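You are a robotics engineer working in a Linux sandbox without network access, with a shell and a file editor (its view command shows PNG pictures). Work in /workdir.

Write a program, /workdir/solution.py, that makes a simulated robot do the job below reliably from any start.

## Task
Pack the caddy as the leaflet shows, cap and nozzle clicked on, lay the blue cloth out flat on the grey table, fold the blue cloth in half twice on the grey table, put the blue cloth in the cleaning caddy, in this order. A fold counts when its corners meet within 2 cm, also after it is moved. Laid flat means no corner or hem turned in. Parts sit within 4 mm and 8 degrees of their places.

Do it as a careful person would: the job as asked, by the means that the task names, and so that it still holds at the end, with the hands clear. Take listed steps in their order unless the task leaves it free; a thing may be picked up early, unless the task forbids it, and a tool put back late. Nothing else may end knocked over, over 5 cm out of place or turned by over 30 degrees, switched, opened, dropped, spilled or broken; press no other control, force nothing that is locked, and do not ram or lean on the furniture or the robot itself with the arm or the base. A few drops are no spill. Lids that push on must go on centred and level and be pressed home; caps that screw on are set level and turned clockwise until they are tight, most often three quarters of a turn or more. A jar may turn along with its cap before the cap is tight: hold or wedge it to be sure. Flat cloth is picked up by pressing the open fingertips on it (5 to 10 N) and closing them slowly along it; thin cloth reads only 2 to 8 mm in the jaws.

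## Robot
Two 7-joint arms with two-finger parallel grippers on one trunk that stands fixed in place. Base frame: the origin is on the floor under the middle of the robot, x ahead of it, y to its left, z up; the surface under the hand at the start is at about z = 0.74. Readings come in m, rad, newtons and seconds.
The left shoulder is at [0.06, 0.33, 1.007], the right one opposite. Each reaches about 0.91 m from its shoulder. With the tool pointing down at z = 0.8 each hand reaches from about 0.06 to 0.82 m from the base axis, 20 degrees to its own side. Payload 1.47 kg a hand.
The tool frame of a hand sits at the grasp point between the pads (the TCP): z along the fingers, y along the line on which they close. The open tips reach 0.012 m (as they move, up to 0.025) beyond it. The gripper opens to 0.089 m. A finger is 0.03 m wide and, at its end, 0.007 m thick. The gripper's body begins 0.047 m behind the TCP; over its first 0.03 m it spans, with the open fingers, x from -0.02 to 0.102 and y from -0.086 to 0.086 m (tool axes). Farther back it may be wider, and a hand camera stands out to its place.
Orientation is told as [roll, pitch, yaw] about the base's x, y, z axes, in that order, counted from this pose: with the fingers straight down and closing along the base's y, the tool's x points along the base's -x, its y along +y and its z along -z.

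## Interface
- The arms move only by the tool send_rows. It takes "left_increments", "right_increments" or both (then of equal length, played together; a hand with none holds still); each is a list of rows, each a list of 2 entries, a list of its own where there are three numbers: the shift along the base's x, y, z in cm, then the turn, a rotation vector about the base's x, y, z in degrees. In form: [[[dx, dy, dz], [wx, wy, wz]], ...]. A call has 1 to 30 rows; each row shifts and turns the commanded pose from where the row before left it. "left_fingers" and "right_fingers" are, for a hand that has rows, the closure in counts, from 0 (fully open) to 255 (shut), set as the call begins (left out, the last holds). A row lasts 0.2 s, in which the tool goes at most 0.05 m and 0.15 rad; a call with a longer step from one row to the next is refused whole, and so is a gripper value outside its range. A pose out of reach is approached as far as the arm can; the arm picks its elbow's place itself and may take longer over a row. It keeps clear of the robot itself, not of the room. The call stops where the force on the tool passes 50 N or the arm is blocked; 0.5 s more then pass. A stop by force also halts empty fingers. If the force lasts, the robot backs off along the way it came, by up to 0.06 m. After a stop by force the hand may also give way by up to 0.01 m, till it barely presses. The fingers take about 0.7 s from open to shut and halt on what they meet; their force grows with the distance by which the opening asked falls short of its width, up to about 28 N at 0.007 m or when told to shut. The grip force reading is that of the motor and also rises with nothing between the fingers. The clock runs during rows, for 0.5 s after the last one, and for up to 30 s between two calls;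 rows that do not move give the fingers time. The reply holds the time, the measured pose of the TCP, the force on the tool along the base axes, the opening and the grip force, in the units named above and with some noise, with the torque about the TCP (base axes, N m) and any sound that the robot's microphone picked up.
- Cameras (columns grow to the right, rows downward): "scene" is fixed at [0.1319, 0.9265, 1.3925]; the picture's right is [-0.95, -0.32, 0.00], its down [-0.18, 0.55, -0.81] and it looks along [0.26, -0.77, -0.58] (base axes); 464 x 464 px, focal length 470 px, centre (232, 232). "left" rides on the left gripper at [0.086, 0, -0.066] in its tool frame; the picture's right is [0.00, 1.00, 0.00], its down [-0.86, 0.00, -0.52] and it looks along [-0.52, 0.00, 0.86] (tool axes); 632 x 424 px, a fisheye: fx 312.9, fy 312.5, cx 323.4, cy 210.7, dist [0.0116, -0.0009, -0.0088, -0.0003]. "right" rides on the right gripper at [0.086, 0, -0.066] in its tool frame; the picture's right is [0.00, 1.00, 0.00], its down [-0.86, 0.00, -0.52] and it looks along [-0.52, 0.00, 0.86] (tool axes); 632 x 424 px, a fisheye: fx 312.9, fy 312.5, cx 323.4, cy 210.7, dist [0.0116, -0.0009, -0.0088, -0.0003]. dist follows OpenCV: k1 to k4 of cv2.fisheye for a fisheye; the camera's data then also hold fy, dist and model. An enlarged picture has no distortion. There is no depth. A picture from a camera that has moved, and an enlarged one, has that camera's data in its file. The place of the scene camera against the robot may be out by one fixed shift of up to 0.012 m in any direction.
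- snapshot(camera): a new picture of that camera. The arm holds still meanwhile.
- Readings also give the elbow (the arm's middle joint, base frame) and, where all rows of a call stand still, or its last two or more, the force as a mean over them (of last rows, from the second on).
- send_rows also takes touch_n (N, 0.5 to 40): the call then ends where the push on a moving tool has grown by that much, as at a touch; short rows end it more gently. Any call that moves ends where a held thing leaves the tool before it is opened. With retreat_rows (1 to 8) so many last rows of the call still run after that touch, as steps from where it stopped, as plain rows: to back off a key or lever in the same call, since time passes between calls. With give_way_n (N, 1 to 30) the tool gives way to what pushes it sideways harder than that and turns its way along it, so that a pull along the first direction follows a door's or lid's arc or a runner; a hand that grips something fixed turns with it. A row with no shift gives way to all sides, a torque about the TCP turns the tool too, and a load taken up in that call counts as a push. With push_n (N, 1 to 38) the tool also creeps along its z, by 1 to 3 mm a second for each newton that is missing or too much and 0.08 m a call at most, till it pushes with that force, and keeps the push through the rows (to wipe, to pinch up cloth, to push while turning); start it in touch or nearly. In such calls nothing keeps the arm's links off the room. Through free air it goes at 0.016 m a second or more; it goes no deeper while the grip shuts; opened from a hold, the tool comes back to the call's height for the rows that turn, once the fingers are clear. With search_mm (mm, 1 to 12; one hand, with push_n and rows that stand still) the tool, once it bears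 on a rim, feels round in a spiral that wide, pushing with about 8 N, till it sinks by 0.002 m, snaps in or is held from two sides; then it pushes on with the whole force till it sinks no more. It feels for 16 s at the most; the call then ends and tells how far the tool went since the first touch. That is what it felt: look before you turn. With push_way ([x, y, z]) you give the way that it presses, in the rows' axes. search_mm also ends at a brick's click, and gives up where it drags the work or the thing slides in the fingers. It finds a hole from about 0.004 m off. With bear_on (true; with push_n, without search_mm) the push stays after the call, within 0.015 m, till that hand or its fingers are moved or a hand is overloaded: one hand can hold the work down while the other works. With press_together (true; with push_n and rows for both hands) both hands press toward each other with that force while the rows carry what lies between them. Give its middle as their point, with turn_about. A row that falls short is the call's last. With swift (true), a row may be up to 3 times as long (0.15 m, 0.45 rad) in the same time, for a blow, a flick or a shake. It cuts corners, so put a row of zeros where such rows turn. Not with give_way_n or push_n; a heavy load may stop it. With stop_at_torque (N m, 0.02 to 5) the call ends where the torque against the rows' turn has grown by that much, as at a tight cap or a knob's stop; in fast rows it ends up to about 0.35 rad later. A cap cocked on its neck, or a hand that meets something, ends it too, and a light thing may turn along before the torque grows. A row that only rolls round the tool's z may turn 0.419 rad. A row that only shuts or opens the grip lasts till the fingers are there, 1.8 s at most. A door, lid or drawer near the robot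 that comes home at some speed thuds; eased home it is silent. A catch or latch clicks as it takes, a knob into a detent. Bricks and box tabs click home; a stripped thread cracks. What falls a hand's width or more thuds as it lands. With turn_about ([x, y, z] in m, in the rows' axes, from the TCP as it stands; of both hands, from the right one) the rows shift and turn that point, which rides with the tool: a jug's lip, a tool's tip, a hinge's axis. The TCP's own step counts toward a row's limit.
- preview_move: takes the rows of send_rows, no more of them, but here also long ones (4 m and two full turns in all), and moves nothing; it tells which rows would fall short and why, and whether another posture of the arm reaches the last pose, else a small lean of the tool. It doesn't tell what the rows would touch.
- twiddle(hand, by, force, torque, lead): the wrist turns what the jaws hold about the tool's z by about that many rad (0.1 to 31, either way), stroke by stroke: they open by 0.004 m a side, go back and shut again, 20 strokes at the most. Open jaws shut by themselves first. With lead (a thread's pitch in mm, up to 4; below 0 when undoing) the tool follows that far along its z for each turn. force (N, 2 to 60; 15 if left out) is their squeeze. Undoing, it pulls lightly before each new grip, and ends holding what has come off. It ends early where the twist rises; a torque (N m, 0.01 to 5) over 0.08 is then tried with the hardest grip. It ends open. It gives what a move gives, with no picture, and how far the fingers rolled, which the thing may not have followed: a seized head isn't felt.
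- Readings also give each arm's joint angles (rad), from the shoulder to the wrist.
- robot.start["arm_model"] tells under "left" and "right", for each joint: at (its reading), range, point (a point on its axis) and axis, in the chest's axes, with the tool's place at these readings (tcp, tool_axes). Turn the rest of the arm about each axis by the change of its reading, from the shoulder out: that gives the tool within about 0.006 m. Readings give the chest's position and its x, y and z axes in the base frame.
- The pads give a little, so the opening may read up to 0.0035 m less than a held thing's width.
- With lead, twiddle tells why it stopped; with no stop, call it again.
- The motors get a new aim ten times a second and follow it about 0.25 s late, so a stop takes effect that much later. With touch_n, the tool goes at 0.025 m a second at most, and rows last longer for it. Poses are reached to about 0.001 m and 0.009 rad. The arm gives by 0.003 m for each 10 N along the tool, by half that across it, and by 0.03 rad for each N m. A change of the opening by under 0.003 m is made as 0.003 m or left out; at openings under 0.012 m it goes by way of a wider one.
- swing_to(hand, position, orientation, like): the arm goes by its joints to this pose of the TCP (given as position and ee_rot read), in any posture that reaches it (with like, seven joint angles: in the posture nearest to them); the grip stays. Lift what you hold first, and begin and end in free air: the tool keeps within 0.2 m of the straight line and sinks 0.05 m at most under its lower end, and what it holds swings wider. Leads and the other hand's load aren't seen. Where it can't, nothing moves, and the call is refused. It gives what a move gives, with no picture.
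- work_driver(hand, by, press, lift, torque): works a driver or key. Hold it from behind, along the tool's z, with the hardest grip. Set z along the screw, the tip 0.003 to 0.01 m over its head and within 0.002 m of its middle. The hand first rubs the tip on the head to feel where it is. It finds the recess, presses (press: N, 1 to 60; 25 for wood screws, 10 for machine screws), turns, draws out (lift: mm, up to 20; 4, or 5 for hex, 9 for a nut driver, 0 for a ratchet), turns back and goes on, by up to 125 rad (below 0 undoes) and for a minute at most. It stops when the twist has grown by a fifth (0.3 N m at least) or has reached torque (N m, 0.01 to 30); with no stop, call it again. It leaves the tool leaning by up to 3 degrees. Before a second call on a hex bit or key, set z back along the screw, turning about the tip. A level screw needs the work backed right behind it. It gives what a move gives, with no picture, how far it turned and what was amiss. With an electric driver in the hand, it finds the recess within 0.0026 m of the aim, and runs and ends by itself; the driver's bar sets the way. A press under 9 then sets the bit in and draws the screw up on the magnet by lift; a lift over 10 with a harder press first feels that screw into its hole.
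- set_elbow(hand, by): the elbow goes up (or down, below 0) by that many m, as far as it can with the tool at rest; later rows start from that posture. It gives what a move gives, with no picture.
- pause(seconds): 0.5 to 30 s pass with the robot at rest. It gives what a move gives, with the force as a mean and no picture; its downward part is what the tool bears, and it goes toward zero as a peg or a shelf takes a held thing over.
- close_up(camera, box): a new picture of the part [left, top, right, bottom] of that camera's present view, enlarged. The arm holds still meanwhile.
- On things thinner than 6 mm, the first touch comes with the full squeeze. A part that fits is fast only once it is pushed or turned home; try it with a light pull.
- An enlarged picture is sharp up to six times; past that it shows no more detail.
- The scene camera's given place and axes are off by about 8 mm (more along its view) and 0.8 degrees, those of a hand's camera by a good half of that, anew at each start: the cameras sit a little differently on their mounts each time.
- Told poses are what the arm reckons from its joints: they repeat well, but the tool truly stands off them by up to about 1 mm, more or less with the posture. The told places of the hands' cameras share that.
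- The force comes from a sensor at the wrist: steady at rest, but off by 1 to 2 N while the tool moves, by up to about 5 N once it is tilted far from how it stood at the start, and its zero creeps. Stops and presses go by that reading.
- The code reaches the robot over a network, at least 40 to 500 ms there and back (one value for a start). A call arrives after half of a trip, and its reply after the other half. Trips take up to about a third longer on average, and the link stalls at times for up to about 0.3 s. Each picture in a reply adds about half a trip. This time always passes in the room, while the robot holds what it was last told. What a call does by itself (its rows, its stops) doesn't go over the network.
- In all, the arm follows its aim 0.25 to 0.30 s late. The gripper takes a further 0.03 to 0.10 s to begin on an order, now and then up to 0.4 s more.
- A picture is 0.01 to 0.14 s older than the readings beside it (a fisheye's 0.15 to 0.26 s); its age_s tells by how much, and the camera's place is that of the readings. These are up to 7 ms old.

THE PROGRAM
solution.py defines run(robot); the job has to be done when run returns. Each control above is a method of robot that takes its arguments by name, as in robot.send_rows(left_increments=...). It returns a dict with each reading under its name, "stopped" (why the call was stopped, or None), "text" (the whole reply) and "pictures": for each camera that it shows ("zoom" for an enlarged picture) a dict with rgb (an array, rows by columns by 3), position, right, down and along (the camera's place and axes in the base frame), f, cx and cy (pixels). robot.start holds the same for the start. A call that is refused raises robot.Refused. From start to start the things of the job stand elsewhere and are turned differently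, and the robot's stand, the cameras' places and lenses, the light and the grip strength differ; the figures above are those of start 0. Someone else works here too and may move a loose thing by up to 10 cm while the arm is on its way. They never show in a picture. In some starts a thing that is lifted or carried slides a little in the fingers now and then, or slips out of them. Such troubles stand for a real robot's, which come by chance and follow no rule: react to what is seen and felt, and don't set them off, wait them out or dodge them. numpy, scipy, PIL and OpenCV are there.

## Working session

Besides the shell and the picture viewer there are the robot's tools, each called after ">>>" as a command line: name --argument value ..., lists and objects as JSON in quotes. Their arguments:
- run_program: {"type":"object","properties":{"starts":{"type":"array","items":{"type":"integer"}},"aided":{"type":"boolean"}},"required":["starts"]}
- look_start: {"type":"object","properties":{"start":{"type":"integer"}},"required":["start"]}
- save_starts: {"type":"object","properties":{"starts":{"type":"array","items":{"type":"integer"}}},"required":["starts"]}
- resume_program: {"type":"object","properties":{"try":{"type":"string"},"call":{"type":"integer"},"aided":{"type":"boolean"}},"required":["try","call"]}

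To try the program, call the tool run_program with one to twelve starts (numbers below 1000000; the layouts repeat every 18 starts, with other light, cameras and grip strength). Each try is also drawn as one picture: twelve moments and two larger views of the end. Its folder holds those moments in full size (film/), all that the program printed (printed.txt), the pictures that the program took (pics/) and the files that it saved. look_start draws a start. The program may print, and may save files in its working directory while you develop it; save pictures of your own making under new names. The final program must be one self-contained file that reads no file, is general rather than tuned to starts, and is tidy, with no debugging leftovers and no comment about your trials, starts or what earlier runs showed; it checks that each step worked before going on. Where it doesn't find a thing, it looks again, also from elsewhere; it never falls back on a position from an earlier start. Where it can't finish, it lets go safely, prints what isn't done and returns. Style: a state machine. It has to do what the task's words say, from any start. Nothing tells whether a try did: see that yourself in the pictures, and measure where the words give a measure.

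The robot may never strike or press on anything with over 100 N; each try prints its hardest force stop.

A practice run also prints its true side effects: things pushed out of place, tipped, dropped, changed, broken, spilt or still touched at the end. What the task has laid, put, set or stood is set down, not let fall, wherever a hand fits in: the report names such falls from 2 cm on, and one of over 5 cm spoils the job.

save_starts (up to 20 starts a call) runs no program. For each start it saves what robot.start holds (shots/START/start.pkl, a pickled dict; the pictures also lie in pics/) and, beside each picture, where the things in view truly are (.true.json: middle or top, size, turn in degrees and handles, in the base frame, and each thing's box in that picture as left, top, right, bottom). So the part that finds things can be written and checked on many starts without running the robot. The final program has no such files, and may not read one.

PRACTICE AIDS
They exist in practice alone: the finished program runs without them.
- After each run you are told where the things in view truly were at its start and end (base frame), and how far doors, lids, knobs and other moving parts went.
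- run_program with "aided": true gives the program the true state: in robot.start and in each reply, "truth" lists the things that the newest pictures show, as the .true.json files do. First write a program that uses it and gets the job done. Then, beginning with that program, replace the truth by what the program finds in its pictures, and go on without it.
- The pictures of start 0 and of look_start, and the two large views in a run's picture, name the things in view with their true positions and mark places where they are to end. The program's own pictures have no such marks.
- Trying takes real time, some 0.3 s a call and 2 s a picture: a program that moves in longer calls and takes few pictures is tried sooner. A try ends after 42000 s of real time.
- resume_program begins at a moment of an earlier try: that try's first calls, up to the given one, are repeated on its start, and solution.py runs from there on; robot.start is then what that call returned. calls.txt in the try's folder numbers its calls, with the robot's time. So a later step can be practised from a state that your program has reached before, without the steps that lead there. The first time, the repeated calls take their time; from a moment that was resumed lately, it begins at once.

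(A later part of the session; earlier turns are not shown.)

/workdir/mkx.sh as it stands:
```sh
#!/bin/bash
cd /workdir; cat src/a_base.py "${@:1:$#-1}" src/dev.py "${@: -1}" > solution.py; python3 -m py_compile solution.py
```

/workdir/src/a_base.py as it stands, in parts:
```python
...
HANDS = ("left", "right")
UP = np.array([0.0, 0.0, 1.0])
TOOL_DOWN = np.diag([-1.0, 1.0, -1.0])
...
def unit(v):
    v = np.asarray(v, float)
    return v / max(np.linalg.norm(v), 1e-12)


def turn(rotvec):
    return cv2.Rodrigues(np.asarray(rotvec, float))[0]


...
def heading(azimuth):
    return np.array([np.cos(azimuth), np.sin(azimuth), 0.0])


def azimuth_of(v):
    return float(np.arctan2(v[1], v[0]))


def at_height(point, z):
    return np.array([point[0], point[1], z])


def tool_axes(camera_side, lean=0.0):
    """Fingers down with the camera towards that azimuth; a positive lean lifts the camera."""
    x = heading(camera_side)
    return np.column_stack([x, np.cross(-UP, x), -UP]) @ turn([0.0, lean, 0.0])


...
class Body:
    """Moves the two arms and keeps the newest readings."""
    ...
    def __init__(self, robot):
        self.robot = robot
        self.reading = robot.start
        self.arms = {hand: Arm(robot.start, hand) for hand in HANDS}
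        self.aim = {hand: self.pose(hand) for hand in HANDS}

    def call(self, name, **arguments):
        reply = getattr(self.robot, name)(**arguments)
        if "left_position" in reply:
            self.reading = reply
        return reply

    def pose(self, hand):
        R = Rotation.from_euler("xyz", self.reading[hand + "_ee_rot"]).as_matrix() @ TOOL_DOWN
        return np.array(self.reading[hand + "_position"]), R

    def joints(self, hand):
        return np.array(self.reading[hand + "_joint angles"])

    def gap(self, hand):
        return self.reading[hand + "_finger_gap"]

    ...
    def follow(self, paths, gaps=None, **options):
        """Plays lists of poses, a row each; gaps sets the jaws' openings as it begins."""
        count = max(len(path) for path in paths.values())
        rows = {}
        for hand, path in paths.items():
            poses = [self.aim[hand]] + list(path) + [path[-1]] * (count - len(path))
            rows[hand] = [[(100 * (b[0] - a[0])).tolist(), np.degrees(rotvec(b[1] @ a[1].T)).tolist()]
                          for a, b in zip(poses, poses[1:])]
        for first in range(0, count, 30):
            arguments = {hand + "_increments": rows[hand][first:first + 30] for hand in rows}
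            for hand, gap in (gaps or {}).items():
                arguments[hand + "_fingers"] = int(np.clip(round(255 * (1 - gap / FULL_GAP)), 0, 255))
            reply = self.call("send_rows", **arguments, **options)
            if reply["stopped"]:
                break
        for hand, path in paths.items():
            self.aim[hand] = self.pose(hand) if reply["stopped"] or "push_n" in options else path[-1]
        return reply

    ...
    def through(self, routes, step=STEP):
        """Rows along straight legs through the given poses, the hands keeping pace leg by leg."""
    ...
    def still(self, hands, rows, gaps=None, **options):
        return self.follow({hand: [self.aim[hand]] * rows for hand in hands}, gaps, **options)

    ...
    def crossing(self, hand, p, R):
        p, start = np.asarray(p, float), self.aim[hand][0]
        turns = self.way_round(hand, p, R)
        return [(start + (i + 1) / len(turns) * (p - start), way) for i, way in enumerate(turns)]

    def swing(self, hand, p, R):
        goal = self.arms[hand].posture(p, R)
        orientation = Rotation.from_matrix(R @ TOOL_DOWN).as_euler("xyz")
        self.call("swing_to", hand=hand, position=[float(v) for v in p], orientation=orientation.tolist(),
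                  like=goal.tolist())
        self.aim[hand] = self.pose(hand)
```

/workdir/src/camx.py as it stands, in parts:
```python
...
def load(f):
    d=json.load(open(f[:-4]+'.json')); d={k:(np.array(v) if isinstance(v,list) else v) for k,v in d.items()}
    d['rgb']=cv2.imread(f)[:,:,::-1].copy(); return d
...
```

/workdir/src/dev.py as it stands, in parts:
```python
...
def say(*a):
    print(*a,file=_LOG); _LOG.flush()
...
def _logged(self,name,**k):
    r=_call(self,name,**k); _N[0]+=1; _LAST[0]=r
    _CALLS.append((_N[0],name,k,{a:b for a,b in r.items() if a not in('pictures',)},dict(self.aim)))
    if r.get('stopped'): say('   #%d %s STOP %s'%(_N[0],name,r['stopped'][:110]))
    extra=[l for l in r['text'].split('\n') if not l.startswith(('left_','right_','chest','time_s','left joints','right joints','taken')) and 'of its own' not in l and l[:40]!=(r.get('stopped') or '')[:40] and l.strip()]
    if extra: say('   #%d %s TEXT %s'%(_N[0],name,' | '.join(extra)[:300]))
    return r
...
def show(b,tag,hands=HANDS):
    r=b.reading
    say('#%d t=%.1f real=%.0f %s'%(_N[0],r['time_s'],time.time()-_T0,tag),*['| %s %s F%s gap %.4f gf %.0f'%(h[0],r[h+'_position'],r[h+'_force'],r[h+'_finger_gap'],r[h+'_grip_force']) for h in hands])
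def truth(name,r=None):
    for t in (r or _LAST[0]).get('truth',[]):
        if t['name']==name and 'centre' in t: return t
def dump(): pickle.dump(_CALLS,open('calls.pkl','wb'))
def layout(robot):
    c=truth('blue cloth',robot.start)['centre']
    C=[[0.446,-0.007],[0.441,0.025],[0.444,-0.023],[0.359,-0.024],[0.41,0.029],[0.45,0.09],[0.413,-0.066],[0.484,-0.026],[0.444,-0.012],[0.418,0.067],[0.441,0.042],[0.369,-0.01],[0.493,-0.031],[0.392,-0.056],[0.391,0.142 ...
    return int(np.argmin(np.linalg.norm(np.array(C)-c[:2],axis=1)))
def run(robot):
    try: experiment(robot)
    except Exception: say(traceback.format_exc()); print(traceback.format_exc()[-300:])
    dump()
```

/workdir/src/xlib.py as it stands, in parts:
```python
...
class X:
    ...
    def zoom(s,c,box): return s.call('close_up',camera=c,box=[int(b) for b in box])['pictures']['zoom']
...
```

View /workdir/v/a.png

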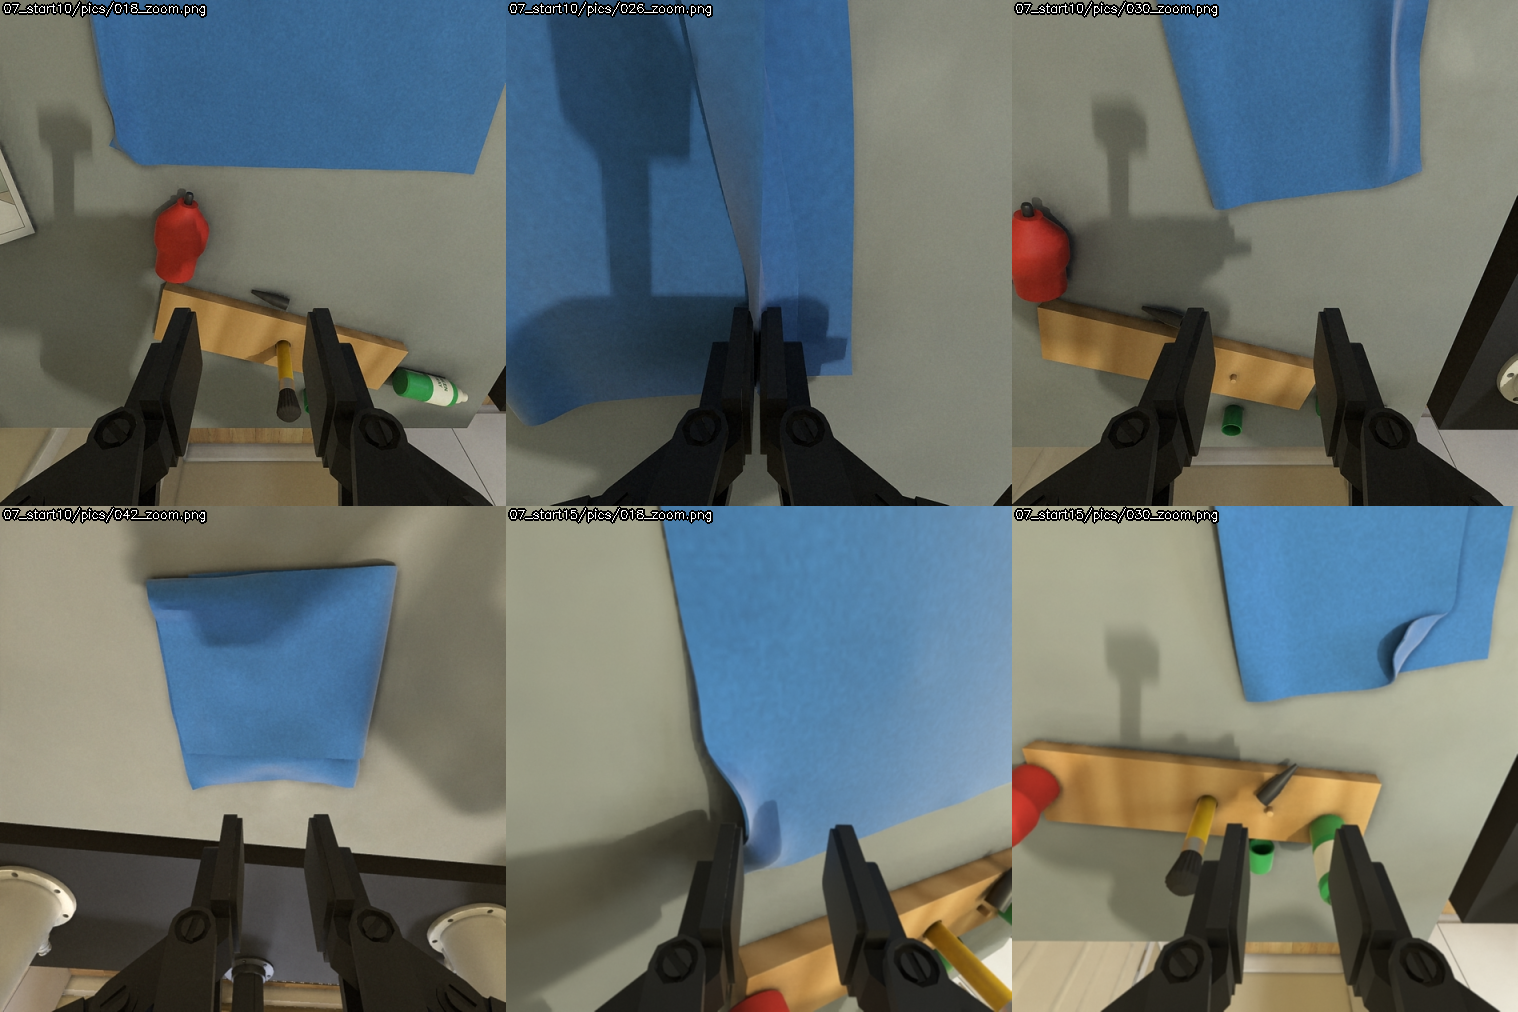

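```bash
cd /workdir; python3 - <<'E'
s=open('src/a_base.py').read()
s=s.replace("        self.aim = {hand: self.pose(hand) for hand in HANDS}\n","")
s=s.replace("""        for hand, path in paths.items():
            self.aim[hand] = self.pose(hand) if reply["stopped"] or "push_n" in options else path[-1]
""","")
s=s.replace("        self.aim[hand] = self.pose(hand)\n","")
s=s.replace("self.aim[hand]","self.pose(hand)")
s=s.replace("""    def joints(self, hand):""","""    def at(self, hand):
        return np.array(self.reading[hand + "_position"])

    def joints(self, hand):""")
s+='''

# ---------------------------------------------------------------- the cameras

class View:
    """A picture with the geometry of the camera that took it."""

    def __init__(self, picture):
        self.rgb = np.asarray(picture["rgb"], np.uint8)
        self.origin = np.array(picture["position"], float)
        self.axes = np.array([picture["right"], picture["down"], picture["along"]], float)
        self.centre = np.array([picture["cx"], picture["cy"]], float)
        self.focal = np.array([picture["f"], picture.get("fy", picture["f"])], float)
        self.fisheye = np.array(picture["dist"], float) if picture.get("model") == "fisheye" else None

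    def bend(self, theta):
        return theta * np.polyval(np.r_[self.fisheye[::-1], 1.0], theta ** 2)

    def pixels(self, points):
        q = (np.asarray(points, float) - self.origin) @ self.axes.T
        if self.fisheye is None:
            flat = q[..., :2] / np.maximum(q[..., 2:], 1e-3)
        else:
            radius = np.maximum(np.linalg.norm(q[..., :2], axis=-1, keepdims=True), 1e-9)
            flat = q[..., :2] / radius * self.bend(np.minimum(np.arctan2(radius, q[..., 2:]), 1.45))
        return self.centre + self.focal * flat

    def rays(self, pixels):
        flat = (np.asarray(pixels, float) - self.centre) / self.focal
        if self.fisheye is not None:
            radius = np.maximum(np.linalg.norm(flat, axis=-1, keepdims=True), 1e-9)
            theta = radius.copy()
            for _ in range(4):
                theta += radius - self.bend(theta)
            flat = flat / radius * np.tan(np.minimum(theta, 1.5))
        rays = np.concatenate([flat, np.ones_like(flat[..., :1])], axis=-1) @ self.axes
        return rays / np.linalg.norm(rays, axis=-1, keepdims=True)

    def on_level(self, pixels, z):
        rays = self.rays(pixels)
        return self.origin + rays * ((z - self.origin[2]) / np.minimum(rays[..., 2:], -1e-3))
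'''
open('src/a_base.py','w').write(s)
d=open('src/dev.py').read()
d=d.replace(",dict(self.aim)))",",None))")
d=d.replace("and 'of its own' not in l","and 'of its own' not in l and 'stops so far' not in l")
d=d.replace("def dump():","""def zoom(b,cam,point,half):
    v=View(b.robot.start['pictures'][cam]); u=v.pixels(point)
    if cam!='scene':
        p0,R0=np.array(b.robot.start[cam+'_position']),Rotation.from_euler('xyz',b.robot.start[cam+'_ee_rot']).as_matrix()@TOOL_DOWN
        p,R=b.pose(cam); u=v.pixels(p0+R0@R.T@(np.asarray(point)-p))
    H,W=v.rgb.shape[:2]; u=np.clip(u,half,[W-half,H-half])
    return b.call('close_up',camera=cam,box=[int(u[0]-half),int(u[1]-half),int(u[0]+half),int(u[1]+half)])
def dump():""")
d=d.replace("    try: experiment","    import os; say(os.getcwd())\n    try: experiment")
open('src/dev.py','w').write(d)
E
grep -n "aim" src/a_base.py; python3 - <<'E'
import pickle
s=pickle.load(open('/workdir/shots/0/start.pkl','rb'))
print({k:(v if k!='rgb' else v.shape) for k,v in s['pictures']['left'].items()})
print({k:(v if k!='rgb' else v.shape) for k,v in s['pictures']['scene'].items()})
E
cat > exp/e4.py <<'E'
EDGE={0:(-80,-20),2:(-70,-5),3:(-60,-20),6:(-55,-10),7:(-78,-15),9:(-92,-22),10:(-105,-5),11:(-50,0),12:(-55,5),15:(-92,-25),16:(-60,5),17:(-75,-5)}
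YC={0:-.08,2:.02,3:-.04,6:-.03,7:-.06,9:-.03,10:-.1,11:-.07,12:-.02,15:-.04,16:-.03,17:-.1}
# gap, off, diagonal, release, parameter
VAR={0:(.04,-.009,0,'press',0),2:(.04,-.009,0,'press',.012),3:(.05,-.009,0,'press',.012),6:(.04,-.018,0,'press',.022),
     7:(.04,.005,0,'air',.02),9:(.04,.005,0,'air',.04),10:(.03,.004,0,'air',.02),11:(.024,.004,0,'air',.01),
     12:(.04,.005,0,'lean',30),15:(.04,.005,0,'press',.012),16:(.04,-.016,1,'press',.015),17:(.03,.004,0,'lean',30)}
def experiment(robot):
    b=Body(robot); s=layout(robot); gap,off,diag,how,par=VAR[s]; say('layout',s,VAR[s])
    SG={'left':1,'right':-1}; X=np.array([1.,0,0]); Y=np.array([0,1.,0])
    def corners(tag):
        t=truth('blue cloth'); C=np.array(t['own_corners'])
        say('   ',tag,t['own_corners'],'open',t['lies_open'],'top',t['top_z'],'sides',[round(float(np.linalg.norm(C[i]-C[(i+1)%4])),3) for i in range(4)]); return C
    def go(routes,step=.048,gaps=None,**k): return b.follow(b.through(routes,step),gaps,**k)
    def pinch(hs):
        go({h:[(at_height(b.at(h),.7755),None)] for h in hs},0.03)
        go({h:[(at_height(b.at(h),.7675),None)]*3 for h in hs},push_n=7); show(b,'pressed',hs)
        b.still(hs,2,{h:0 for h in hs},push_n=7); show(b,'shut',hs)
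    def release(A,R,o,z0=.766):
        # A: anchor for shut fingers, o: outward
        hs=list(A)
        if how=='press':
            go({h:[(at_height(A[h]+(par-.01)*o[h],z0+.02+par),R[h]),(at_height(A[h]+par*.5*o[h],z0+.006+par),None),(at_height(A[h]-par*.5*o[h],z0+.003),None)] for h in hs},.02)
            go({h:[(at_height(b.at(h),z0+.001),None)]*2 for h in hs},push_n=5); show(b,'down',hs); corners('held')
            g=gap+(.02 if off>0 else 0)
            go({h:[(b.at(h),None),(b.at(h)+(g/2+par*.5+.005)*o[h],None)] for h in hs},.015,{h:g for h in hs}); show(b,'spread',hs); corners('opened')
            go({h:[(b.at(h)+[0,0,.04],None)] for h in hs})
        if how=='air':
            go({h:[(at_height(A[h]-.005*o[h],z0+par),R[h])] for h in hs},.025); show(b,'down',hs); corners('held')
            go({h:[(b.at(h)+.05*o[h],None),(b.at(h)+.05*o[h]+[0,0,.03],None)] for h in hs},.025,{h:.05 for h in hs})
        if how=='lean':
            a=np.radians(par)
            go({h:[(at_height(A[h]+.012*o[h],z0+.006),turn(a*np.cross(UP,o[h]))@R[h])] for h in hs},.025); show(b,'down',hs); corners('held')
            go({h:[(b.at(h),None),(b.at(h)+.04*o[h]+[0,0,.008],None),(b.at(h)+.04*o[h]+[0,0,.04],None)] for h in hs},.015,{h:.014 for h in hs})
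    def look(x,pts):
        go({h:[([x,pts[h][1]+SG[h]*.05,.92],IN[h])] for h in HANDS},gaps={h:.085 for h in HANDS})
        for h in HANDS: zoom(b,h,pts[h],75)
    def plan(C,ids,o):
        P,R,O,A={},{},{},{}
        for h,i in zip(HANDS,ids):
            e=unit(at_height(C[ids[0]+ids[1]-i]-C[i],0)); n=np.cross(e,UP); n=n*np.sign(n@o)
            if diag: O[h]=unit(n-e); base=C[i]; c=unit(e+n)
            else: O[h]=n; base=C[i]+.018*e; c=e
            P[h]=base-(gap/2-off)*O[h]; A[h]=base-(gap-off)*O[h]; R[h]=tool_axes(azimuth_of(c))
        return P,R,O,A
    for h,y in(('left',.17),('right',-.22)): b.swing(h,np.array([.42,y,1.0]),tool_axes(0))
    IN={'left':tool_axes(-np.pi/2),'right':tool_axes(np.pi/2)}
    a3,a2=np.radians(EDGE[s]); R={'left':tool_axes(a3),'right':tool_axes(a2)}
    hs=HANDS; C=np.array(truth('blue cloth',robot.start)['own_corners'])
    for g,f in((max(gap,.03),max(off,-.009)),(.05,.01),(.06,.01)):
        inn=g/2-f
        P={'left':C[3]+.018*heading(a3)+inn*heading(a3-np.pi/2),'right':C[2]+.018*heading(a2)+inn*heading(a2+np.pi/2)}
        go({h:b.crossing(h,at_height(P[h],.83),R[h]) for h in hs},gaps={h:g for h in hs})
        pinch(hs); hs=[h for h in hs if b.gap(h)<.0005]
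        if not hs: break
        go({h:[(b.at(h)+[0,0,.04],None)] for h in hs},gaps={h:.03 for h in hs}); C=corners('retry')
    yc=YC[s]
    go({h:[(b.at(h)+[0,0,.05],None),([.34,yc+SG[h]*.135,1.12],IN[h])] for h in HANDS},gaps={h:0 for h in HANDS}); show(b,'lifted')
    go({h:[([.34,yc+SG[h]*.175,1.12],None)] for h in HANDS},touch_n=2); show(b,'stretched')
    zoom(b,'scene',b.at('left')-[0,0,.02],30); corners('hang')
    if min(b.gap(h) for h in HANDS)<0.0003: return
    w=(b.at('left')[1]-b.at('right')[1])/2-.002; xf=.60
    go({h:[([x,yc+SG[h]*w,z],None) for x,z in [(.23,1.12),(.24,1.085),(.29,1.045),(xf-.04,.81)]] for h in HANDS},.035)
    release({h:np.array([xf,yc+SG[h]*w,0]) for h in HANDS},IN,{h:X for h in HANDS})
    look(.56,{h:np.array([xf+.02,yc+SG[h]*.16,.74]) for h in HANDS}); C=corners('FLAT')
    # near corners up and back
    P,R,O,A=plan(C,(0,1),-X)
    go({h:[(at_height(P[h],.80),R[h])] for h in HANDS},gaps={h:gap for h in HANDS}); pinch(HANDS); corners('pinched')
    go({h:[(at_height(P[h],.785),None),(at_height(P[h]+.05*X,.86),None)] for h in HANDS},.03,{h:0 for h in HANDS}); show(b,'up'); corners('up')
    zoom(b,'scene',b.at('left')-[0,0,.02],30)
    go({h:[(at_height(A[h]+.015*X,.81),None)] for h in HANDS},.03)
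    release(A,R,O)
    look(.36,{'left':C[0],'right':C[1]}); C=corners('BACK')
    # fold near to far
    P,R,O,A=plan(C,(0,1),-X); _,R2,O2,A2=plan(C,(3,2),X)
    go({h:[(at_height(P[h],.80),R[h])] for h in HANDS},gaps={h:gap for h in HANDS}); pinch(HANDS); corners('pinched')
    mid=(A2['left']+A2['right'])/2; half=np.linalg.norm(P['left']-P['right'])/2; e=unit(A2['left']-A2['right'])
    A2={h:mid+SG[h]*half*e for h in HANDS}
    go({h:[(at_height(P[h],.785),None)]+[(at_height(P[h]+t*(A2[h]-P[h]),z),None) for t,z in [(.35,.87),(.5,.885),(.65,.87),(.9,.81)]] for h in HANDS},.03,{h:0 for h in HANDS}); show(b,'over'); corners('over')
    zoom(b,'scene',b.at('left')-[0,0,.02],30)
    release(A2,{h:b.pose(h)[1] for h in HANDS},{h:unit(O2['left']+O2['right']) for h in HANDS},.768)
    look(.54,{'left':C[3],'right':C[2]}); C=corners('FOLD'); say('miss',C[0]-C[3],C[1]-C[2])
E
./mkx.sh exp/e4.py
```

```text
{'position': array([0.2939, 0.0939, 1.1246]), 'right': array([-4.e-04,  1.e+00,  8.e-04]), 'down': array([ 8.564e-01, -1.000e-04,  5.164e-01]), 'along': array([ 0.5164,  0.0009, -0.8564]), 'f': 312.9, 'cx': 323.4, 'cy': 210.7, 'fy': 312.5, 'dist': array([ 0.0116, -0.0009, -0.0088, -0.0003]), 'model': 'fisheye', 'age_s': 0.213, 'rgb': (424, 632, 3)}
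{'position': array([0.1319, 0.9265, 1.3925]), 'right': array([-0.9483, -0.3173,  0.    ]), 'down': array([-0.1839,  0.5497, -0.8149]), 'along': array([ 0.2585, -0.7728, -0.5797]), 'f': 470.3, 'cx': 232.0, 'cy': 232.0, 'age_s': 0.109, 'rgb': (464, 464, 3)}
```

>>> run_program --starts '[0,2,3,6,7,9,10,11,12,15,16,17]' --aided true

```text
start 0: the program ran to its end; ended at 82 s after 44 calls; force stops 0; side effects: none; picture: runs/008_start0/film.png
truly, at the start (base frame, m): cleaning caddy middle [0.472, -0.429, 0.755], turned 90.0 degrees; screen spray middle [0.522, 0.172, 0.758], turned -156.0 degrees; keyboard brush middle [0.402, 0.252, 0.802], turned -66.0 degrees; air blower middle [0.544, 0.315, 0.805], turned 124.0 degrees; spray cap middle [0.347, 0.208, 0.773], turned 173.0 degrees; blower nozzle middle [0.436, 0.308, 0.764], turned -93.0 degrees; blue cloth middle [0.446, -0.007, 0.761], its own corners [[0.474, 0.104, 0.741], [0.386, -0.002, 0.741], [0.39, -0.12, 0.741], [0.54, 0.032, 0.744]], 24% lying open; grey table top [0.595, -0.085, 0.74], turned 90.0 degrees; cleaning caddy top [0.508, -0.429, 0.745], turned 90.0 degrees; parts board middle [0.402, 0.252, 0.753], turned -66.0 degrees
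truly, at the end (base frame, m): cleaning caddy middle [0.472, -0.429, 0.755], turned 90.0 degrees; screen spray middle [0.522, 0.172, 0.758], turned -156.0 degrees; keyboard brush middle [0.402, 0.252, 0.802], turned -66.0 degrees; air blower middle [0.544, 0.315, 0.805], turned 124.0 degrees; spray cap middle [0.347, 0.208, 0.773], turned 173.0 degrees; blower nozzle middle [0.436, 0.308, 0.764], turned -93.0 degrees; blue cloth middle [0.532, -0.091, 0.744], its own corners [[0.503, 0.068, 0.747], [0.556, -0.275, 0.746], [0.668, -0.231, 0.741], [0.551, 0.041, 0.741]], 50% lying open; grey table top [0.595, -0.085, 0.74], turned 90.0 degrees; cleaning caddy top [0.508, -0.429, 0.745], turned 90.0 degrees; parts board middle [0.402, 0.252, 0.753], turned -66.0 degrees; caddy leaflet middle [0.837, -0.078, 0.873], turned -96.0 degrees; teal t-shirt middle [0.813, -0.485, 0.776], its own corners (two of the hem, then the upper outer ends) [[0.734, -0.49, 0.745], [0.806, -0.482, 0.745], [0.863, -0.584, 0.745], [0.758, -0.409, 0.745]], the middle of its top edge [0.897, -0.508, 0.749], 20% lying open; returns basket middle [0.81, -0.495, 0.76], turned -90.0 degrees

start 2: the program ran to its end; ended at 86 s after 44 calls; force stops 0; side effects: none; picture: runs/008_start2/film.png
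truly, at the start (base frame, m): cleaning caddy middle [0.472, -0.366, 0.755], turned 159.0 degrees; screen spray middle [0.449, 0.275, 0.811], turned -51.0 degrees; keyboard brush middle [0.394, 0.294, 0.802], turned -82.0 degrees; air blower middle [0.515, 0.429, 0.766], turned -172.0 degrees; spray cap middle [0.215, 0.195, 0.755], turned 109.0 degrees; blower nozzle middle [0.335, 0.322, 0.764], turned 75.0 degrees; blue cloth middle [0.444, -0.023, 0.762], its own corners [[0.472, 0.076, 0.741], [0.383, -0.019, 0.741], [0.402, -0.145, 0.741], [0.524, 0.034, 0.741]], 24% lying open; grey table top [0.595, -0.085, 0.74], turned 90.0 degrees; cleaning caddy top [0.485, -0.333, 0.745], turned 159.0 degrees; parts board middle [0.394, 0.294, 0.753], turned -82.0 degrees
truly, at the end (base frame, m): cleaning caddy middle [0.472, -0.366, 0.755], turned 159.0 degrees; screen spray middle [0.449, 0.275, 0.811], turned -51.0 degrees; keyboard brush middle [0.394, 0.294, 0.802], turned -82.0 degrees; air blower middle [0.515, 0.429, 0.766], turned -172.0 degrees; spray cap middle [0.215, 0.195, 0.755], turned 109.0 degrees; blower nozzle middle [0.335, 0.322, 0.764], turned 75.0 degrees; blue cloth middle [0.573, -0.011, 0.745], its own corners [[0.531, 0.147, 0.746], [0.579, -0.182, 0.759], [0.709, -0.16, 0.741], [0.589, 0.12, 0.741]], 50% lying open; grey table top [0.595, -0.085, 0.74], turned 90.0 degrees; cleaning caddy top [0.485, -0.333, 0.745], turned 159.0 degrees; parts board middle [0.394, 0.294, 0.753], turned -82.0 degrees; caddy leaflet middle [0.837, -0.104, 0.873], turned -90.0 degrees; teal t-shirt middle [0.813, -0.485, 0.776], its own corners (two of the hem, then the upper outer ends) [[0.734, -0.49, 0.745], [0.806, -0.482, 0.745], [0.863, -0.584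, 0.745], [0.758, -0.409, 0.745]], the middle of its top edge [0.897, -0.508, 0.749], 20% lying open; returns basket middle [0.81, -0.495, 0.76], turned -90.0 degrees
truly, parts that move: cardboard file first side turns from 90 (shut) to 0 (open) degrees: -0 at the start, -0 to -0 on the way, -0 at the end; cardboard file second side turns from 90 (shut) to 0 (open) degrees: -0 at the start, -0 to -0 on the way, -0 at the end; cardboard file second side low ear turns from 90 (shut) to 0 (open) degrees: 0 at the start, 0 to 0 on the way, 0 at the end; cardboard file low outer wall turns from 90 (shut) to 0 (open) degrees: 0 at the start, 0 to 0 on the way, 0 at the end

start 3: the program ran to its end; ended at 81 s after 44 calls; force stops 0; side effects: none; picture: runs/008_start3/film.png
truly, at the start (base frame, m): cleaning caddy middle [0.467, -0.447, 0.755], turned 127.0 degrees; screen spray middle [0.473, 0.212, 0.811], turned 85.0 degrees; keyboard brush middle [0.42, 0.249, 0.802], turned -102.0 degrees; air blower middle [0.56, 0.236, 0.805], turned -67.0 degrees; spray cap middle [0.302, 0.248, 0.773], turned 34.0 degrees; blower nozzle middle [0.343, 0.19, 0.746], turned -178.0 degrees; blue cloth middle [0.359, -0.024, 0.76], its own corners [[0.404, 0.068, 0.741], [0.307, 0.009, 0.741], [0.276, -0.135, 0.741], [0.471, -0.032, 0.741]], 25% lying open; grey table top [0.595, -0.085, 0.74], turned 90.0 degrees; cleaning caddy top [0.496, -0.425, 0.745], turned 127.0 degrees; parts board middle [0.42, 0.249, 0.753], turned -102.0 degrees
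truly, at the end (base frame, m): cleaning caddy middle [0.467, -0.447, 0.755], turned 127.0 degrees; screen spray middle [0.473, 0.212, 0.811], turned 85.0 degrees; keyboard brush middle [0.42, 0.249, 0.802], turned -102.0 degrees; air blower middle [0.56, 0.236, 0.805], turned -67.0 degrees; spray cap middle [0.302, 0.248, 0.773], turned 34.0 degrees; blower nozzle middle [0.343, 0.19, 0.746], turned -178.0 degrees; blue cloth middle [0.56, -0.023, 0.746], its own corners [[0.542, 0.15, 0.746], [0.548, -0.196, 0.745], [0.628, -0.19, 0.741], [0.605, 0.152, 0.751]], 34% lying open; grey table top [0.595, -0.085, 0.74], turned 90.0 degrees; cleaning caddy top [0.496, -0.425, 0.745], turned 127.0 degrees; parts board middle [0.42, 0.249, 0.753], turned -102.0 degrees; caddy leaflet middle [0.838, -0.097, 0.873], turned -87.0 degrees; teal t-shirt middle [0.813, -0.486, 0.776], its own corners (two of the hem, then the upper outer ends) [[0.734, -0.49, 0.745], [0.806, -0.482, 0.745], [0.862, -0.584, 0.745], [0.758, -0.409, 0.745]], the middle of its top edge [0.897, -0.509, 0.749], 20% lying open; returns basket middle [0.81, -0.495, 0.76], turned -90.0 degrees

start 6: the program ran to its end; ended at 90 s after 44 calls; force stops 0; side effects: none; picture: runs/008_start6/film.png
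truly, at the start (base frame, m): cleaning caddy middle [0.459, -0.435, 0.755], turned -161.0 degrees; screen spray middle [0.577, 0.344, 0.811], turned 51.0 degrees; keyboard brush middle [0.483, 0.288, 0.802], turned -76.0 degrees; air blower middle [0.633, 0.223, 0.766], turned -168.0 degrees; spray cap middle [0.352, 0.328, 0.754], turned -169.0 degrees; blower nozzle middle [0.532, 0.311, 0.764], turned 124.0 degrees; blue cloth middle [0.413, -0.066, 0.761], its own corners [[0.434, 0.034, 0.741], [0.351, -0.059, 0.741], [0.374, -0.185, 0.741], [0.496, -0.016, 0.741]], 25% lying open; grey table top [0.595, -0.085, 0.74], turned 90.0 degrees; cleaning caddy top [0.447, -0.401, 0.745], turned -161.0 degrees; parts board middle [0.483, 0.288, 0.753], turned -76.0 degrees
truly, at the end (base frame, m): cleaning caddy middle [0.459, -0.435, 0.755], turned -161.0 degrees; screen spray middle [0.577, 0.344, 0.811], turned 51.0 degrees; keyboard brush middle [0.483, 0.288, 0.802], turned -76.0 degrees; air blower middle [0.641, 0.226, 0.766], turned -159.0 degrees; spray cap middle [0.352, 0.328, 0.754], turned -169.0 degrees; blower nozzle middle [0.532, 0.311, 0.764], turned 124.0 degrees; blue cloth middle [0.621, -0.001, 0.745], its own corners [[0.573, 0.174, 0.743], [0.609, -0.165, 0.743], [0.75, -0.151, 0.749], [0.656, 0.181, 0.746]], 46% lying open; grey table top [0.595, -0.085, 0.74], turned 90.0 degrees; cleaning caddy top [0.447, -0.401, 0.745], turned -161.0 degrees; parts board middle [0.483, 0.288, 0.753], turned -76.0 degrees; caddy leaflet middle [0.858, -0.056, 0.873], turned -91.0 degrees; teal t-shirt middle [0.813, -0.485, 0.776], its own corners (two of the hem, then the upper outer ends) [[0.734, -0.49, 0.745], [0.806, -0.482, 0.745], [0.863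, -0.584, 0.745], [0.758, -0.409, 0.745]], the middle of its top edge [0.897, -0.508, 0.749], 20% lying open; returns basket middle [0.81, -0.495, 0.76], turned -90.0 degrees

start 7: the program ran to its end; ended at 75 s after 38 calls; force stops 0; side effects: none; picture: runs/008_start7/film.png
truly, at the start (base frame, m): cleaning caddy middle [0.426, -0.499, 0.755], turned 35.0 degrees; screen spray middle [0.435, 0.359, 0.811], turned 170.0 degrees; keyboard brush middle [0.53, 0.314, 0.802], turned -101.0 degrees; air blower middle [0.678, 0.253, 0.805], turned 65.0 degrees; spray cap middle [0.376, 0.33, 0.773], turned -13.0 degrees; blower nozzle middle [0.601, 0.265, 0.764], turned 72.0 degrees; blue cloth middle [0.484, -0.026, 0.759], its own corners [[0.514, 0.082, 0.741], [0.456, -0.024, 0.741], [0.409, -0.156, 0.741], [0.592, 0.017, 0.744]], 27% lying open; grey table top [0.595, -0.085, 0.74], turned 90.0 degrees; cleaning caddy top [0.447, -0.529, 0.745], turned 35.0 degrees; parts board middle [0.53, 0.314, 0.753], turned -101.0 degrees; teal t-shirt middle [0.813, -0.485, 0.776], its own corners (two of the hem, then the upper outer ends) [[0.734, -0.49, 0.745], [0.806, -0.482, 0.745], [0.863, -0.584, 0.745], [0.758, -0.409, 0.745]], the middle of its top edge [0.897, -0.508, 0.749], 20% lying open; returns basket middle [0.81, -0.495, 0.76], turned -90.0 degrees
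truly, at the end (base frame, m): cleaning caddy middle [0.426, -0.499, 0.755], turned 35.0 degrees; screen spray middle [0.435, 0.359, 0.811], turned 170.0 degrees; keyboard brush middle [0.53, 0.314, 0.802], turned -101.0 degrees; air blower middle [0.678, 0.253, 0.805], turned 65.0 degrees; spray cap middle [0.376, 0.33, 0.773], turned -13.0 degrees; blower nozzle middle [0.601, 0.265, 0.764], turned 72.0 degrees; blue cloth middle [0.52, -0.062, 0.743], its own corners [[0.55, 0.116, 0.748], [0.555, -0.237, 0.746], [0.618, -0.232, 0.741], [0.59, 0.116, 0.742]], 48% lying open; grey table top [0.595, -0.085, 0.74], turned 90.0 degrees; cleaning caddy top [0.447, -0.529, 0.745], turned 35.0 degrees; parts board middle [0.53, 0.314, 0.753], turned -101.0 degrees; caddy leaflet middle [0.856, -0.107, 0.873], turned -89.0 degrees; teal t-shirt middle [0.813, -0.485, 0.776], its own corners (two of the hem, then the upper outer ends) [[0.734, -0.49, 0.745], [0.806, -0.482, 0.745], [0.863, -0.584, 0.745], [0.758, -0.409, 0.745]], the middle of its top edge [0.897, -0.508, 0.749], 20% lying open; returns basket middle [0.81, -0.495, 0.76], turned -90.0 degrees

start 9: the program ran to its end; ended at 65 s after 38 calls; force stops 0; side effects: none; picture: runs/008_start9/film.png
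truly, at the start (base frame, m): cleaning caddy middle [0.485, -0.422, 0.755], turned 75.0 degrees; screen spray middle [0.331, 0.294, 0.811], turned 116.0 degrees; keyboard brush middle [0.457, 0.334, 0.802], turned -73.0 degrees; air blower middle [0.541, 0.243, 0.766], turned 60.0 degrees; spray cap middle [0.413, 0.25, 0.754], turned -163.0 degrees; blower nozzle middle [0.553, 0.427, 0.754], turned 178.0 degrees; blue cloth middle [0.418, 0.067, 0.762], its own corners [[0.452, 0.169, 0.741], [0.358, 0.083, 0.741], [0.358, -0.044, 0.741], [0.514, 0.126, 0.742]], 25% lying open; grey table top [0.595, -0.035, 0.74], turned 90.0 degrees; cleaning caddy top [0.52, -0.432, 0.745], turned 75.0 degrees; parts board middle [0.457, 0.334, 0.753], turned -73.0 degrees
truly, at the end (base frame, m): cleaning caddy middle [0.485, -0.422, 0.755], turned 75.0 degrees; screen spray middle [0.331, 0.294, 0.811], turned 116.0 degrees; keyboard brush middle [0.457, 0.334, 0.802], turned -73.0 degrees; air blower middle [0.541, 0.243, 0.766], turned 60.0 degrees; spray cap middle [0.413, 0.25, 0.754], turned -163.0 degrees; blower nozzle middle [0.553, 0.427, 0.754], turned 178.0 degrees; blue cloth middle [0.536, -0.028, 0.742], its own corners [[0.561, 0.153, 0.745], [0.569, -0.201, 0.746], [0.633, -0.203, 0.741], [0.617, 0.15, 0.741]], 51% lying open; grey table top [0.595, -0.035, 0.74], turned 90.0 degrees; cleaning caddy top [0.52, -0.432, 0.745], turned 75.0 degrees; parts board middle [0.457, 0.334, 0.753], turned -73.0 degrees; teal t-shirt middle [0.813, -0.435, 0.776], its own corners (two of the hem, then the upper outer ends) [[0.734, -0.44, 0.745], [0.806, -0.432, 0.745], [0.863, -0.534, 0.745], [0.758, -0.359, 0.745]], the middle of its top edge [0.897, -0.458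, 0.749], 20% lying open; returns basket middle [0.81, -0.445, 0.76], turned -90.0 degrees; caddy leaflet middle [0.868, -0.049, 0.873], turned -92.0 degrees
truly, parts that move: cardboard file first side turns from 90 (shut) to 0 (open) degrees: -0 at the start, -0 to -0 on the way, -0 at the end; cardboard file second side turns from 90 (shut) to 0 (open) degrees: -0 at the start, -0 to -0 on the way, -0 at the end

start 10: the program ran to its end; ended at 27 s after 9 calls; force stops 0; side effects: cc cloth is still touched; picture: runs/008_start10/film.png
truly, at the start (base frame, m): cleaning caddy middle [0.448, -0.497, 0.755], turned 4.0 degrees; screen spray middle [0.3, 0.389, 0.758], turned -108.0 degrees; keyboard brush middle [0.518, 0.302, 0.802], turned -108.0 degrees; air blower middle [0.626, 0.145, 0.766], turned 155.0 degrees; spray cap middle [0.469, 0.416, 0.755], turned 111.0 degrees; blower nozzle middle [0.536, 0.235, 0.746], turned 39.0 degrees; blue cloth middle [0.441, 0.042, 0.761], its own corners [[0.474, 0.15, 0.741], [0.4, 0.071, 0.741], [0.377, -0.086, 0.741], [0.559, 0.046, 0.745]], 24% lying open; grey table top [0.595, -0.085, 0.74], turned 90.0 degrees; cleaning caddy top [0.45, -0.533, 0.745], turned 4.0 degrees; parts board middle [0.518, 0.302, 0.753], turned -108.0 degrees
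truly, at the end (base frame, m): cleaning caddy middle [0.448, -0.497, 0.755], turned 4.0 degrees; screen spray middle [0.3, 0.389, 0.758], turned -108.0 degrees; keyboard brush middle [0.518, 0.302, 0.802], turned -108.0 degrees; air blower middle [0.626, 0.145, 0.766], turned 155.0 degrees; spray cap middle [0.469, 0.416, 0.755], turned 111.0 degrees; blower nozzle middle [0.536, 0.235, 0.746], turned 39.0 degrees; blue cloth middle [0.334, -0.254, 0.873], its own corners [[0.265, -0.24, 0.741], [0.389, -0.21, 0.777], [0.339, -0.283, 1.095], [0.328, -0.221, 0.798]], 12% lying open; grey table top [0.595, -0.085, 0.74], turned 90.0 degrees; cleaning caddy top [0.45, -0.533, 0.745], turned 4.0 degrees

start 11: the program ran to its end; ended at 58 s after 38 calls; force stops 0; side effects: none; picture: runs/008_start11/film.png
truly, at the start (base frame, m): cleaning caddy middle [0.45, -0.466, 0.755], turned -26.0 degrees; screen spray middle [0.576, 0.209, 0.758], turned 9.0 degrees; keyboard brush middle [0.425, 0.297, 0.802], turned -81.0 degrees; air blower middle [0.523, 0.431, 0.766], turned 2.0 degrees; spray cap middle [0.256, 0.221, 0.754], turned -57.0 degrees; blower nozzle middle [0.334, 0.277, 0.764], turned 93.0 degrees; blue cloth middle [0.369, -0.01, 0.761], its own corners [[0.395, 0.085, 0.741], [0.307, 0.003, 0.741], [0.332, -0.136, 0.741], [0.456, 0.043, 0.741]], 25% lying open; grey table top [0.595, -0.085, 0.74], turned 90.0 degrees; cleaning caddy top [0.434, -0.498, 0.745], turned -26.0 degrees; parts board middle [0.425, 0.297, 0.753], turned -81.0 degrees
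truly, at the end (base frame, m): cleaning caddy middle [0.45, -0.466, 0.755], turned -26.0 degrees; screen spray middle [0.576, 0.209, 0.758], turned 9.0 degrees; keyboard brush middle [0.425, 0.297, 0.802], turned -81.0 degrees; air blower middle [0.523, 0.431, 0.766], turned 2.0 degrees; spray cap middle [0.256, 0.221, 0.754], turned -57.0 degrees; blower nozzle middle [0.334, 0.277, 0.764], turned 93.0 degrees; blue cloth middle [0.45, -0.037, 0.741], its own corners [[0.279, 0.148, 0.741], [0.27, -0.193, 0.741], [0.621, -0.22, 0.743], [0.628, 0.12, 0.747]], 97% lying open; grey table top [0.595, -0.085, 0.74], turned 90.0 degrees; cleaning caddy top [0.434, -0.498, 0.745], turned -26.0 degrees; parts board middle [0.425, 0.297, 0.753], turned -81.0 degrees; teal t-shirt middle [0.813, -0.485, 0.776], its own corners (two of the hem, then the upper outer ends) [[0.734, -0.49, 0.745], [0.806, -0.482, 0.745], [0.863, -0.584, 0.745], [0.758, -0.409, 0.745]], the middle of its top edge [0.897, -0.508, 0.749], 20% lying open; caddy leaflet middle [0.858, -0.063, 0.873], turned -94.0 degrees; returns basket middle [0.81, -0.495, 0.76], turned -90.0 degrees

start 12: the program ran to its end; ended at 69 s after 38 calls; force stops 0; side effects: none; picture: runs/008_start12/film.png
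truly, at the start (base frame, m): cleaning caddy middle [0.446, -0.427, 0.755], turned 46.0 degrees; screen spray middle [0.567, 0.428, 0.759], turned 169.0 degrees; keyboard brush middle [0.512, 0.303, 0.802], turned -100.0 degrees; air blower middle [0.731, 0.195, 0.766], turned 20.0 degrees; spray cap middle [0.648, 0.318, 0.773], turned -69.0 degrees; blower nozzle middle [0.424, 0.266, 0.746], turned -140.0 degrees; blue cloth middle [0.493, -0.031, 0.763], its own corners [[0.51, 0.071, 0.741], [0.452, -0.034, 0.741], [0.469, -0.177, 0.741], [0.566, 0.043, 0.747]], 26% lying open; grey table top [0.595, -0.085, 0.74], turned 90.0 degrees; cleaning caddy top [0.472, -0.452, 0.745], turned 46.0 degrees; parts board middle [0.512, 0.303, 0.753], turned -100.0 degrees
truly, at the end (base frame, m): cleaning caddy middle [0.446, -0.427, 0.755], turned 46.0 degrees; screen spray middle [0.567, 0.428, 0.759], turned 169.0 degrees; keyboard brush middle [0.512, 0.303, 0.802], turned -100.0 degrees; air blower middle [0.731, 0.195, 0.766], turned 20.0 degrees; spray cap middle [0.648, 0.318, 0.773], turned -69.0 degrees; blower nozzle middle [0.424, 0.266, 0.746], turned -140.0 degrees; blue cloth middle [0.529, -0.015, 0.743], its own corners [[0.597, 0.163, 0.746], [0.613, -0.186, 0.754], [0.628, -0.18, 0.741], [0.575, 0.16, 0.741]], 50% lying open; grey table top [0.595, -0.085, 0.74], turned 90.0 degrees; cleaning caddy top [0.472, -0.452, 0.745], turned 46.0 degrees; parts board middle [0.512, 0.303, 0.753], turned -100.0 degrees; caddy leaflet middle [0.843, -0.08, 0.873], turned -97.0 degrees; teal t-shirt middle [0.813, -0.485, 0.776], its own corners (two of the hem, then the upper outer ends) [[0.734, -0.49, 0.745], [0.806, -0.482, 0.745], [0.863, -0.584, 0.745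], [0.758, -0.409, 0.745]], the middle of its top edge [0.897, -0.508, 0.749], 20% lying open; returns basket middle [0.81, -0.495, 0.76], turned -90.0 degrees
truly, parts that move: cardboard file low outer wall turns from 90 (shut) to 0 (open) degrees: 0 at the start, 0 to 0 on the way, 0 at the end

start 15: the program ran to its end; ended at 73 s after 44 calls; force stops 0; side effects: none; picture: runs/008_start15/film.png
truly, at the start (base frame, m): cleaning caddy middle [0.44, -0.427, 0.755], turned -82.0 degrees; screen spray middle [0.369, 0.281, 0.811], turned -76.0 degrees; keyboard brush middle [0.488, 0.251, 0.802], turned -96.0 degrees; air blower middle [0.643, 0.229, 0.805], turned 50.0 degrees; spray cap middle [0.438, 0.325, 0.754], turned 174.0 degrees; blower nozzle middle [0.42, 0.223, 0.764], turned -133.0 degrees; blue cloth middle [0.462, 0.008, 0.76], its own corners [[0.506, 0.095, 0.741], [0.416, 0.042, 0.741], [0.382, -0.106, 0.741], [0.585, 0.013, 0.744]], 27% lying open; grey table top [0.595, -0.085, 0.74], turned 90.0 degrees; cleaning caddy top [0.404, -0.432, 0.745], turned -82.0 degrees; parts board middle [0.488, 0.251, 0.753], turned -96.0 degrees
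truly, at the end (base frame, m): cleaning caddy middle [0.44, -0.427, 0.755], turned -82.0 degrees; screen spray middle [0.369, 0.281, 0.811], turned -76.0 degrees; keyboard brush middle [0.488, 0.251, 0.802], turned -96.0 degrees; air blower middle [0.643, 0.229, 0.805], turned 50.0 degrees; spray cap middle [0.438, 0.325, 0.754], turned 174.0 degrees; blower nozzle middle [0.42, 0.223, 0.764], turned -133.0 degrees; blue cloth middle [0.542, -0.038, 0.742], its own corners [[0.622, 0.14, 0.746], [0.632, -0.202, 0.752], [0.632, -0.209, 0.741], [0.623, 0.131, 0.741]], 51% lying open; grey table top [0.595, -0.085, 0.74], turned 90.0 degrees; cleaning caddy top [0.404, -0.432, 0.745], turned -82.0 degrees; parts board middle [0.488, 0.251, 0.753], turned -96.0 degrees; caddy leaflet middle [0.875, -0.091, 0.873], turned -91.0 degrees; teal t-shirt middle [0.813, -0.485, 0.776], its own corners (two of the hem, then the upper outer ends) [[0.734, -0.49, 0.745], [0.806, -0.482, 0.745], [0.863, -0.584, 0.745], [0.758, -0.409, 0.745]], the middle of its top edge [0.897, -0.508, 0.749], 20% lying open; returns basket middle [0.81, -0.495, 0.76], turned -90.0 degrees
truly, parts that move: cardboard file first side turns from 90 (shut) to 0 (open) degrees: -0 at the start, -0 to -0 on the way, -0 at the end; cardboard file second side turns from 90 (shut) to 0 (open) degrees: -0 at the start, -0 to -0 on the way, -0 at the end

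start 16: the program ran to its end; ended at 88 s after 44 calls; force stops 0; side effects: none; picture: runs/008_start16/film.png
truly, at the start (base frame, m): cleaning caddy middle [0.446, -0.447, 0.755], turned 39.0 degrees; screen spray middle [0.449, 0.298, 0.811], turned -95.0 degrees; keyboard brush middle [0.387, 0.304, 0.802], turned -95.0 degrees; air blower middle [0.244, 0.428, 0.766], turned -8.0 degrees; spray cap middle [0.255, 0.278, 0.773], turned 152.0 degrees; blower nozzle middle [0.344, 0.345, 0.764], turned 89.0 degrees; blue cloth middle [0.454, -0.088, 0.761], its own corners [[0.472, 0.016, 0.741], [0.422, -0.083, 0.741], [0.406, -0.22, 0.741], [0.557, -0.029, 0.742]], 27% lying open; grey table top [0.595, -0.085, 0.74], turned 90.0 degrees; cleaning caddy top [0.469, -0.476, 0.745], turned 39.0 degrees; parts board middle [0.387, 0.304, 0.753], turned -95.0 degrees; teal t-shirt middle [0.813, -0.486, 0.776], its own corners (two of the hem, then the upper outer ends) [[0.734, -0.49, 0.745], [0.806, -0.482, 0.745], [0.862, -0.584, 0.745], [0.758, -0.409, 0.745]], the middle of its top edge [0.897, -0.509, 0.749], 20% lying open
truly, at the end (base frame, m): cleaning caddy middle [0.446, -0.447, 0.755], turned 39.0 degrees; screen spray middle [0.449, 0.298, 0.811], turned -95.0 degrees; keyboard brush middle [0.387, 0.304, 0.802], turned -95.0 degrees; air blower middle [0.244, 0.428, 0.766], turned -8.0 degrees; spray cap middle [0.255, 0.278, 0.773], turned 152.0 degrees; blower nozzle middle [0.344, 0.345, 0.764], turned 89.0 degrees; blue cloth middle [0.579, -0.025, 0.745], its own corners [[0.392, 0.005, 0.741], [0.618, -0.144, 0.743], [0.746, -0.131, 0.741], [0.622, 0.179, 0.743]], 59% lying open; grey table top [0.595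, -0.085, 0.74], turned 90.0 degrees; cleaning caddy top [0.469, -0.476, 0.745], turned 39.0 degrees; parts board middle [0.387, 0.304, 0.753], turned -95.0 degrees; caddy leaflet middle [0.842, -0.104, 0.873], turned -94.0 degrees; teal t-shirt middle [0.813, -0.486, 0.776], its own corners (two of the hem, then the upper outer ends) [[0.734, -0.49, 0.745], [0.806, -0.482, 0.745], [0.862, -0.584, 0.745], [0.758, -0.409, 0.745]], the middle of its top edge [0.897, -0.509, 0.749], 20% lying open; returns basket middle [0.81, -0.495, 0.76], turned -90.0 degrees
truly, parts that move: cardboard file low outer wall turns from 90 (shut) to 0 (open) degrees: 0 at the start, 0 to 0 on the way, 0 at the end; cardboard file low wall top turns from 90 (shut) to 0 (open) degrees: -0 at the start, -0 to -0 on the way, -0 at the end; cardboard file low inner wall turns from 90 (shut) to 0 (open) degrees: -0 at the start, -0 to -0 on the way, -0 at the end

start 17: the program ran to its end; ended at 94 s after 43 calls; force stops 1, the hardest at 58 N; side effects: none; picture: runs/008_start17/film.png
truly, at the start (base frame, m): cleaning caddy middle [0.434, -0.47, 0.755], turned 94.0 degrees; screen spray middle [0.387, 0.134, 0.758], turned -3.0 degrees; keyboard brush middle [0.375, 0.266, 0.802], turned -92.0 degrees; air blower middle [0.486, 0.373, 0.766], turned 166.0 degrees; spray cap middle [0.472, 0.245, 0.773], turned 160.0 degrees; blower nozzle middle [0.396, 0.301, 0.764], turned -120.0 degrees; blue cloth middle [0.444, -0.077, 0.762], its own corners [[0.463, 0.032, 0.741], [0.378, -0.064, 0.741], [0.397, -0.206, 0.741], [0.536, -0.008, 0.742]], 27% lying open; grey table top [0.595, -0.085, 0.74], turned 90.0 degrees; cleaning caddy top [0.47, -0.467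, 0.745], turned 94.0 degrees; parts board middle [0.375, 0.266, 0.753], turned -92.0 degrees; teal t-shirt middle [0.813, -0.485, 0.776], its own corners (two of the hem, then the upper outer ends) [[0.734, -0.49, 0.745], [0.806, -0.482, 0.745], [0.863, -0.584, 0.745], [0.758, -0.409, 0.745]], the middle of its top edge [0.897, -0.508, 0.749], 20% lying open; returns basket middle [0.81, -0.495, 0.76], turned -90.0 degrees
truly, at the end (base frame, m): cleaning caddy middle [0.434, -0.47, 0.755], turned 94.0 degrees; screen spray middle [0.387, 0.134, 0.759], turned -3.0 degrees; keyboard brush middle [0.375, 0.266, 0.802], turned -92.0 degrees; air blower middle [0.486, 0.373, 0.766], turned 166.0 degrees; spray cap middle [0.472, 0.245, 0.773], turned 160.0 degrees; blower nozzle middle [0.396, 0.301, 0.764], turned -120.0 degrees; blue cloth middle [0.5, -0.11, 0.744], its own corners [[0.332, -0.043, 0.744], [0.59, -0.241, 0.755], [0.641, -0.267, 0.748], [0.592, 0.082, 0.745]], 61% lying open; grey table top [0.595, -0.085, 0.74], turned 90.0 degrees; cleaning caddy top [0.47, -0.467, 0.745], turned 94.0 degrees; parts board middle [0.375, 0.266, 0.753], turned -92.0 degrees; teal t-shirt middle [0.813, -0.485, 0.776], its own corners (two of the hem, then the upper outer ends) [[0.734, -0.49, 0.745], [0.806, -0.482, 0.745], [0.863, -0.584, 0.745], [0.758, -0.409, 0.745]], the middle of its top edge [0.897, -0.508, 0.749], 20% lying open; returns basket middle [0.81, -0.495, 0.76], turned -90.0 degrees; caddy leaflet middle [0.864, -0.074, 0.873], turned -89.0 degrees
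truly, parts that move: cardboard file first side turns from 90 (shut) to 0 (open) degrees: -0 at the start, -0 to -0 on the way, -0 at the end; cardboard file second side turns from 90 (shut) to 0 (open) degrees: -0 at the start, -0 to -0 on the way, -0 at the end
```

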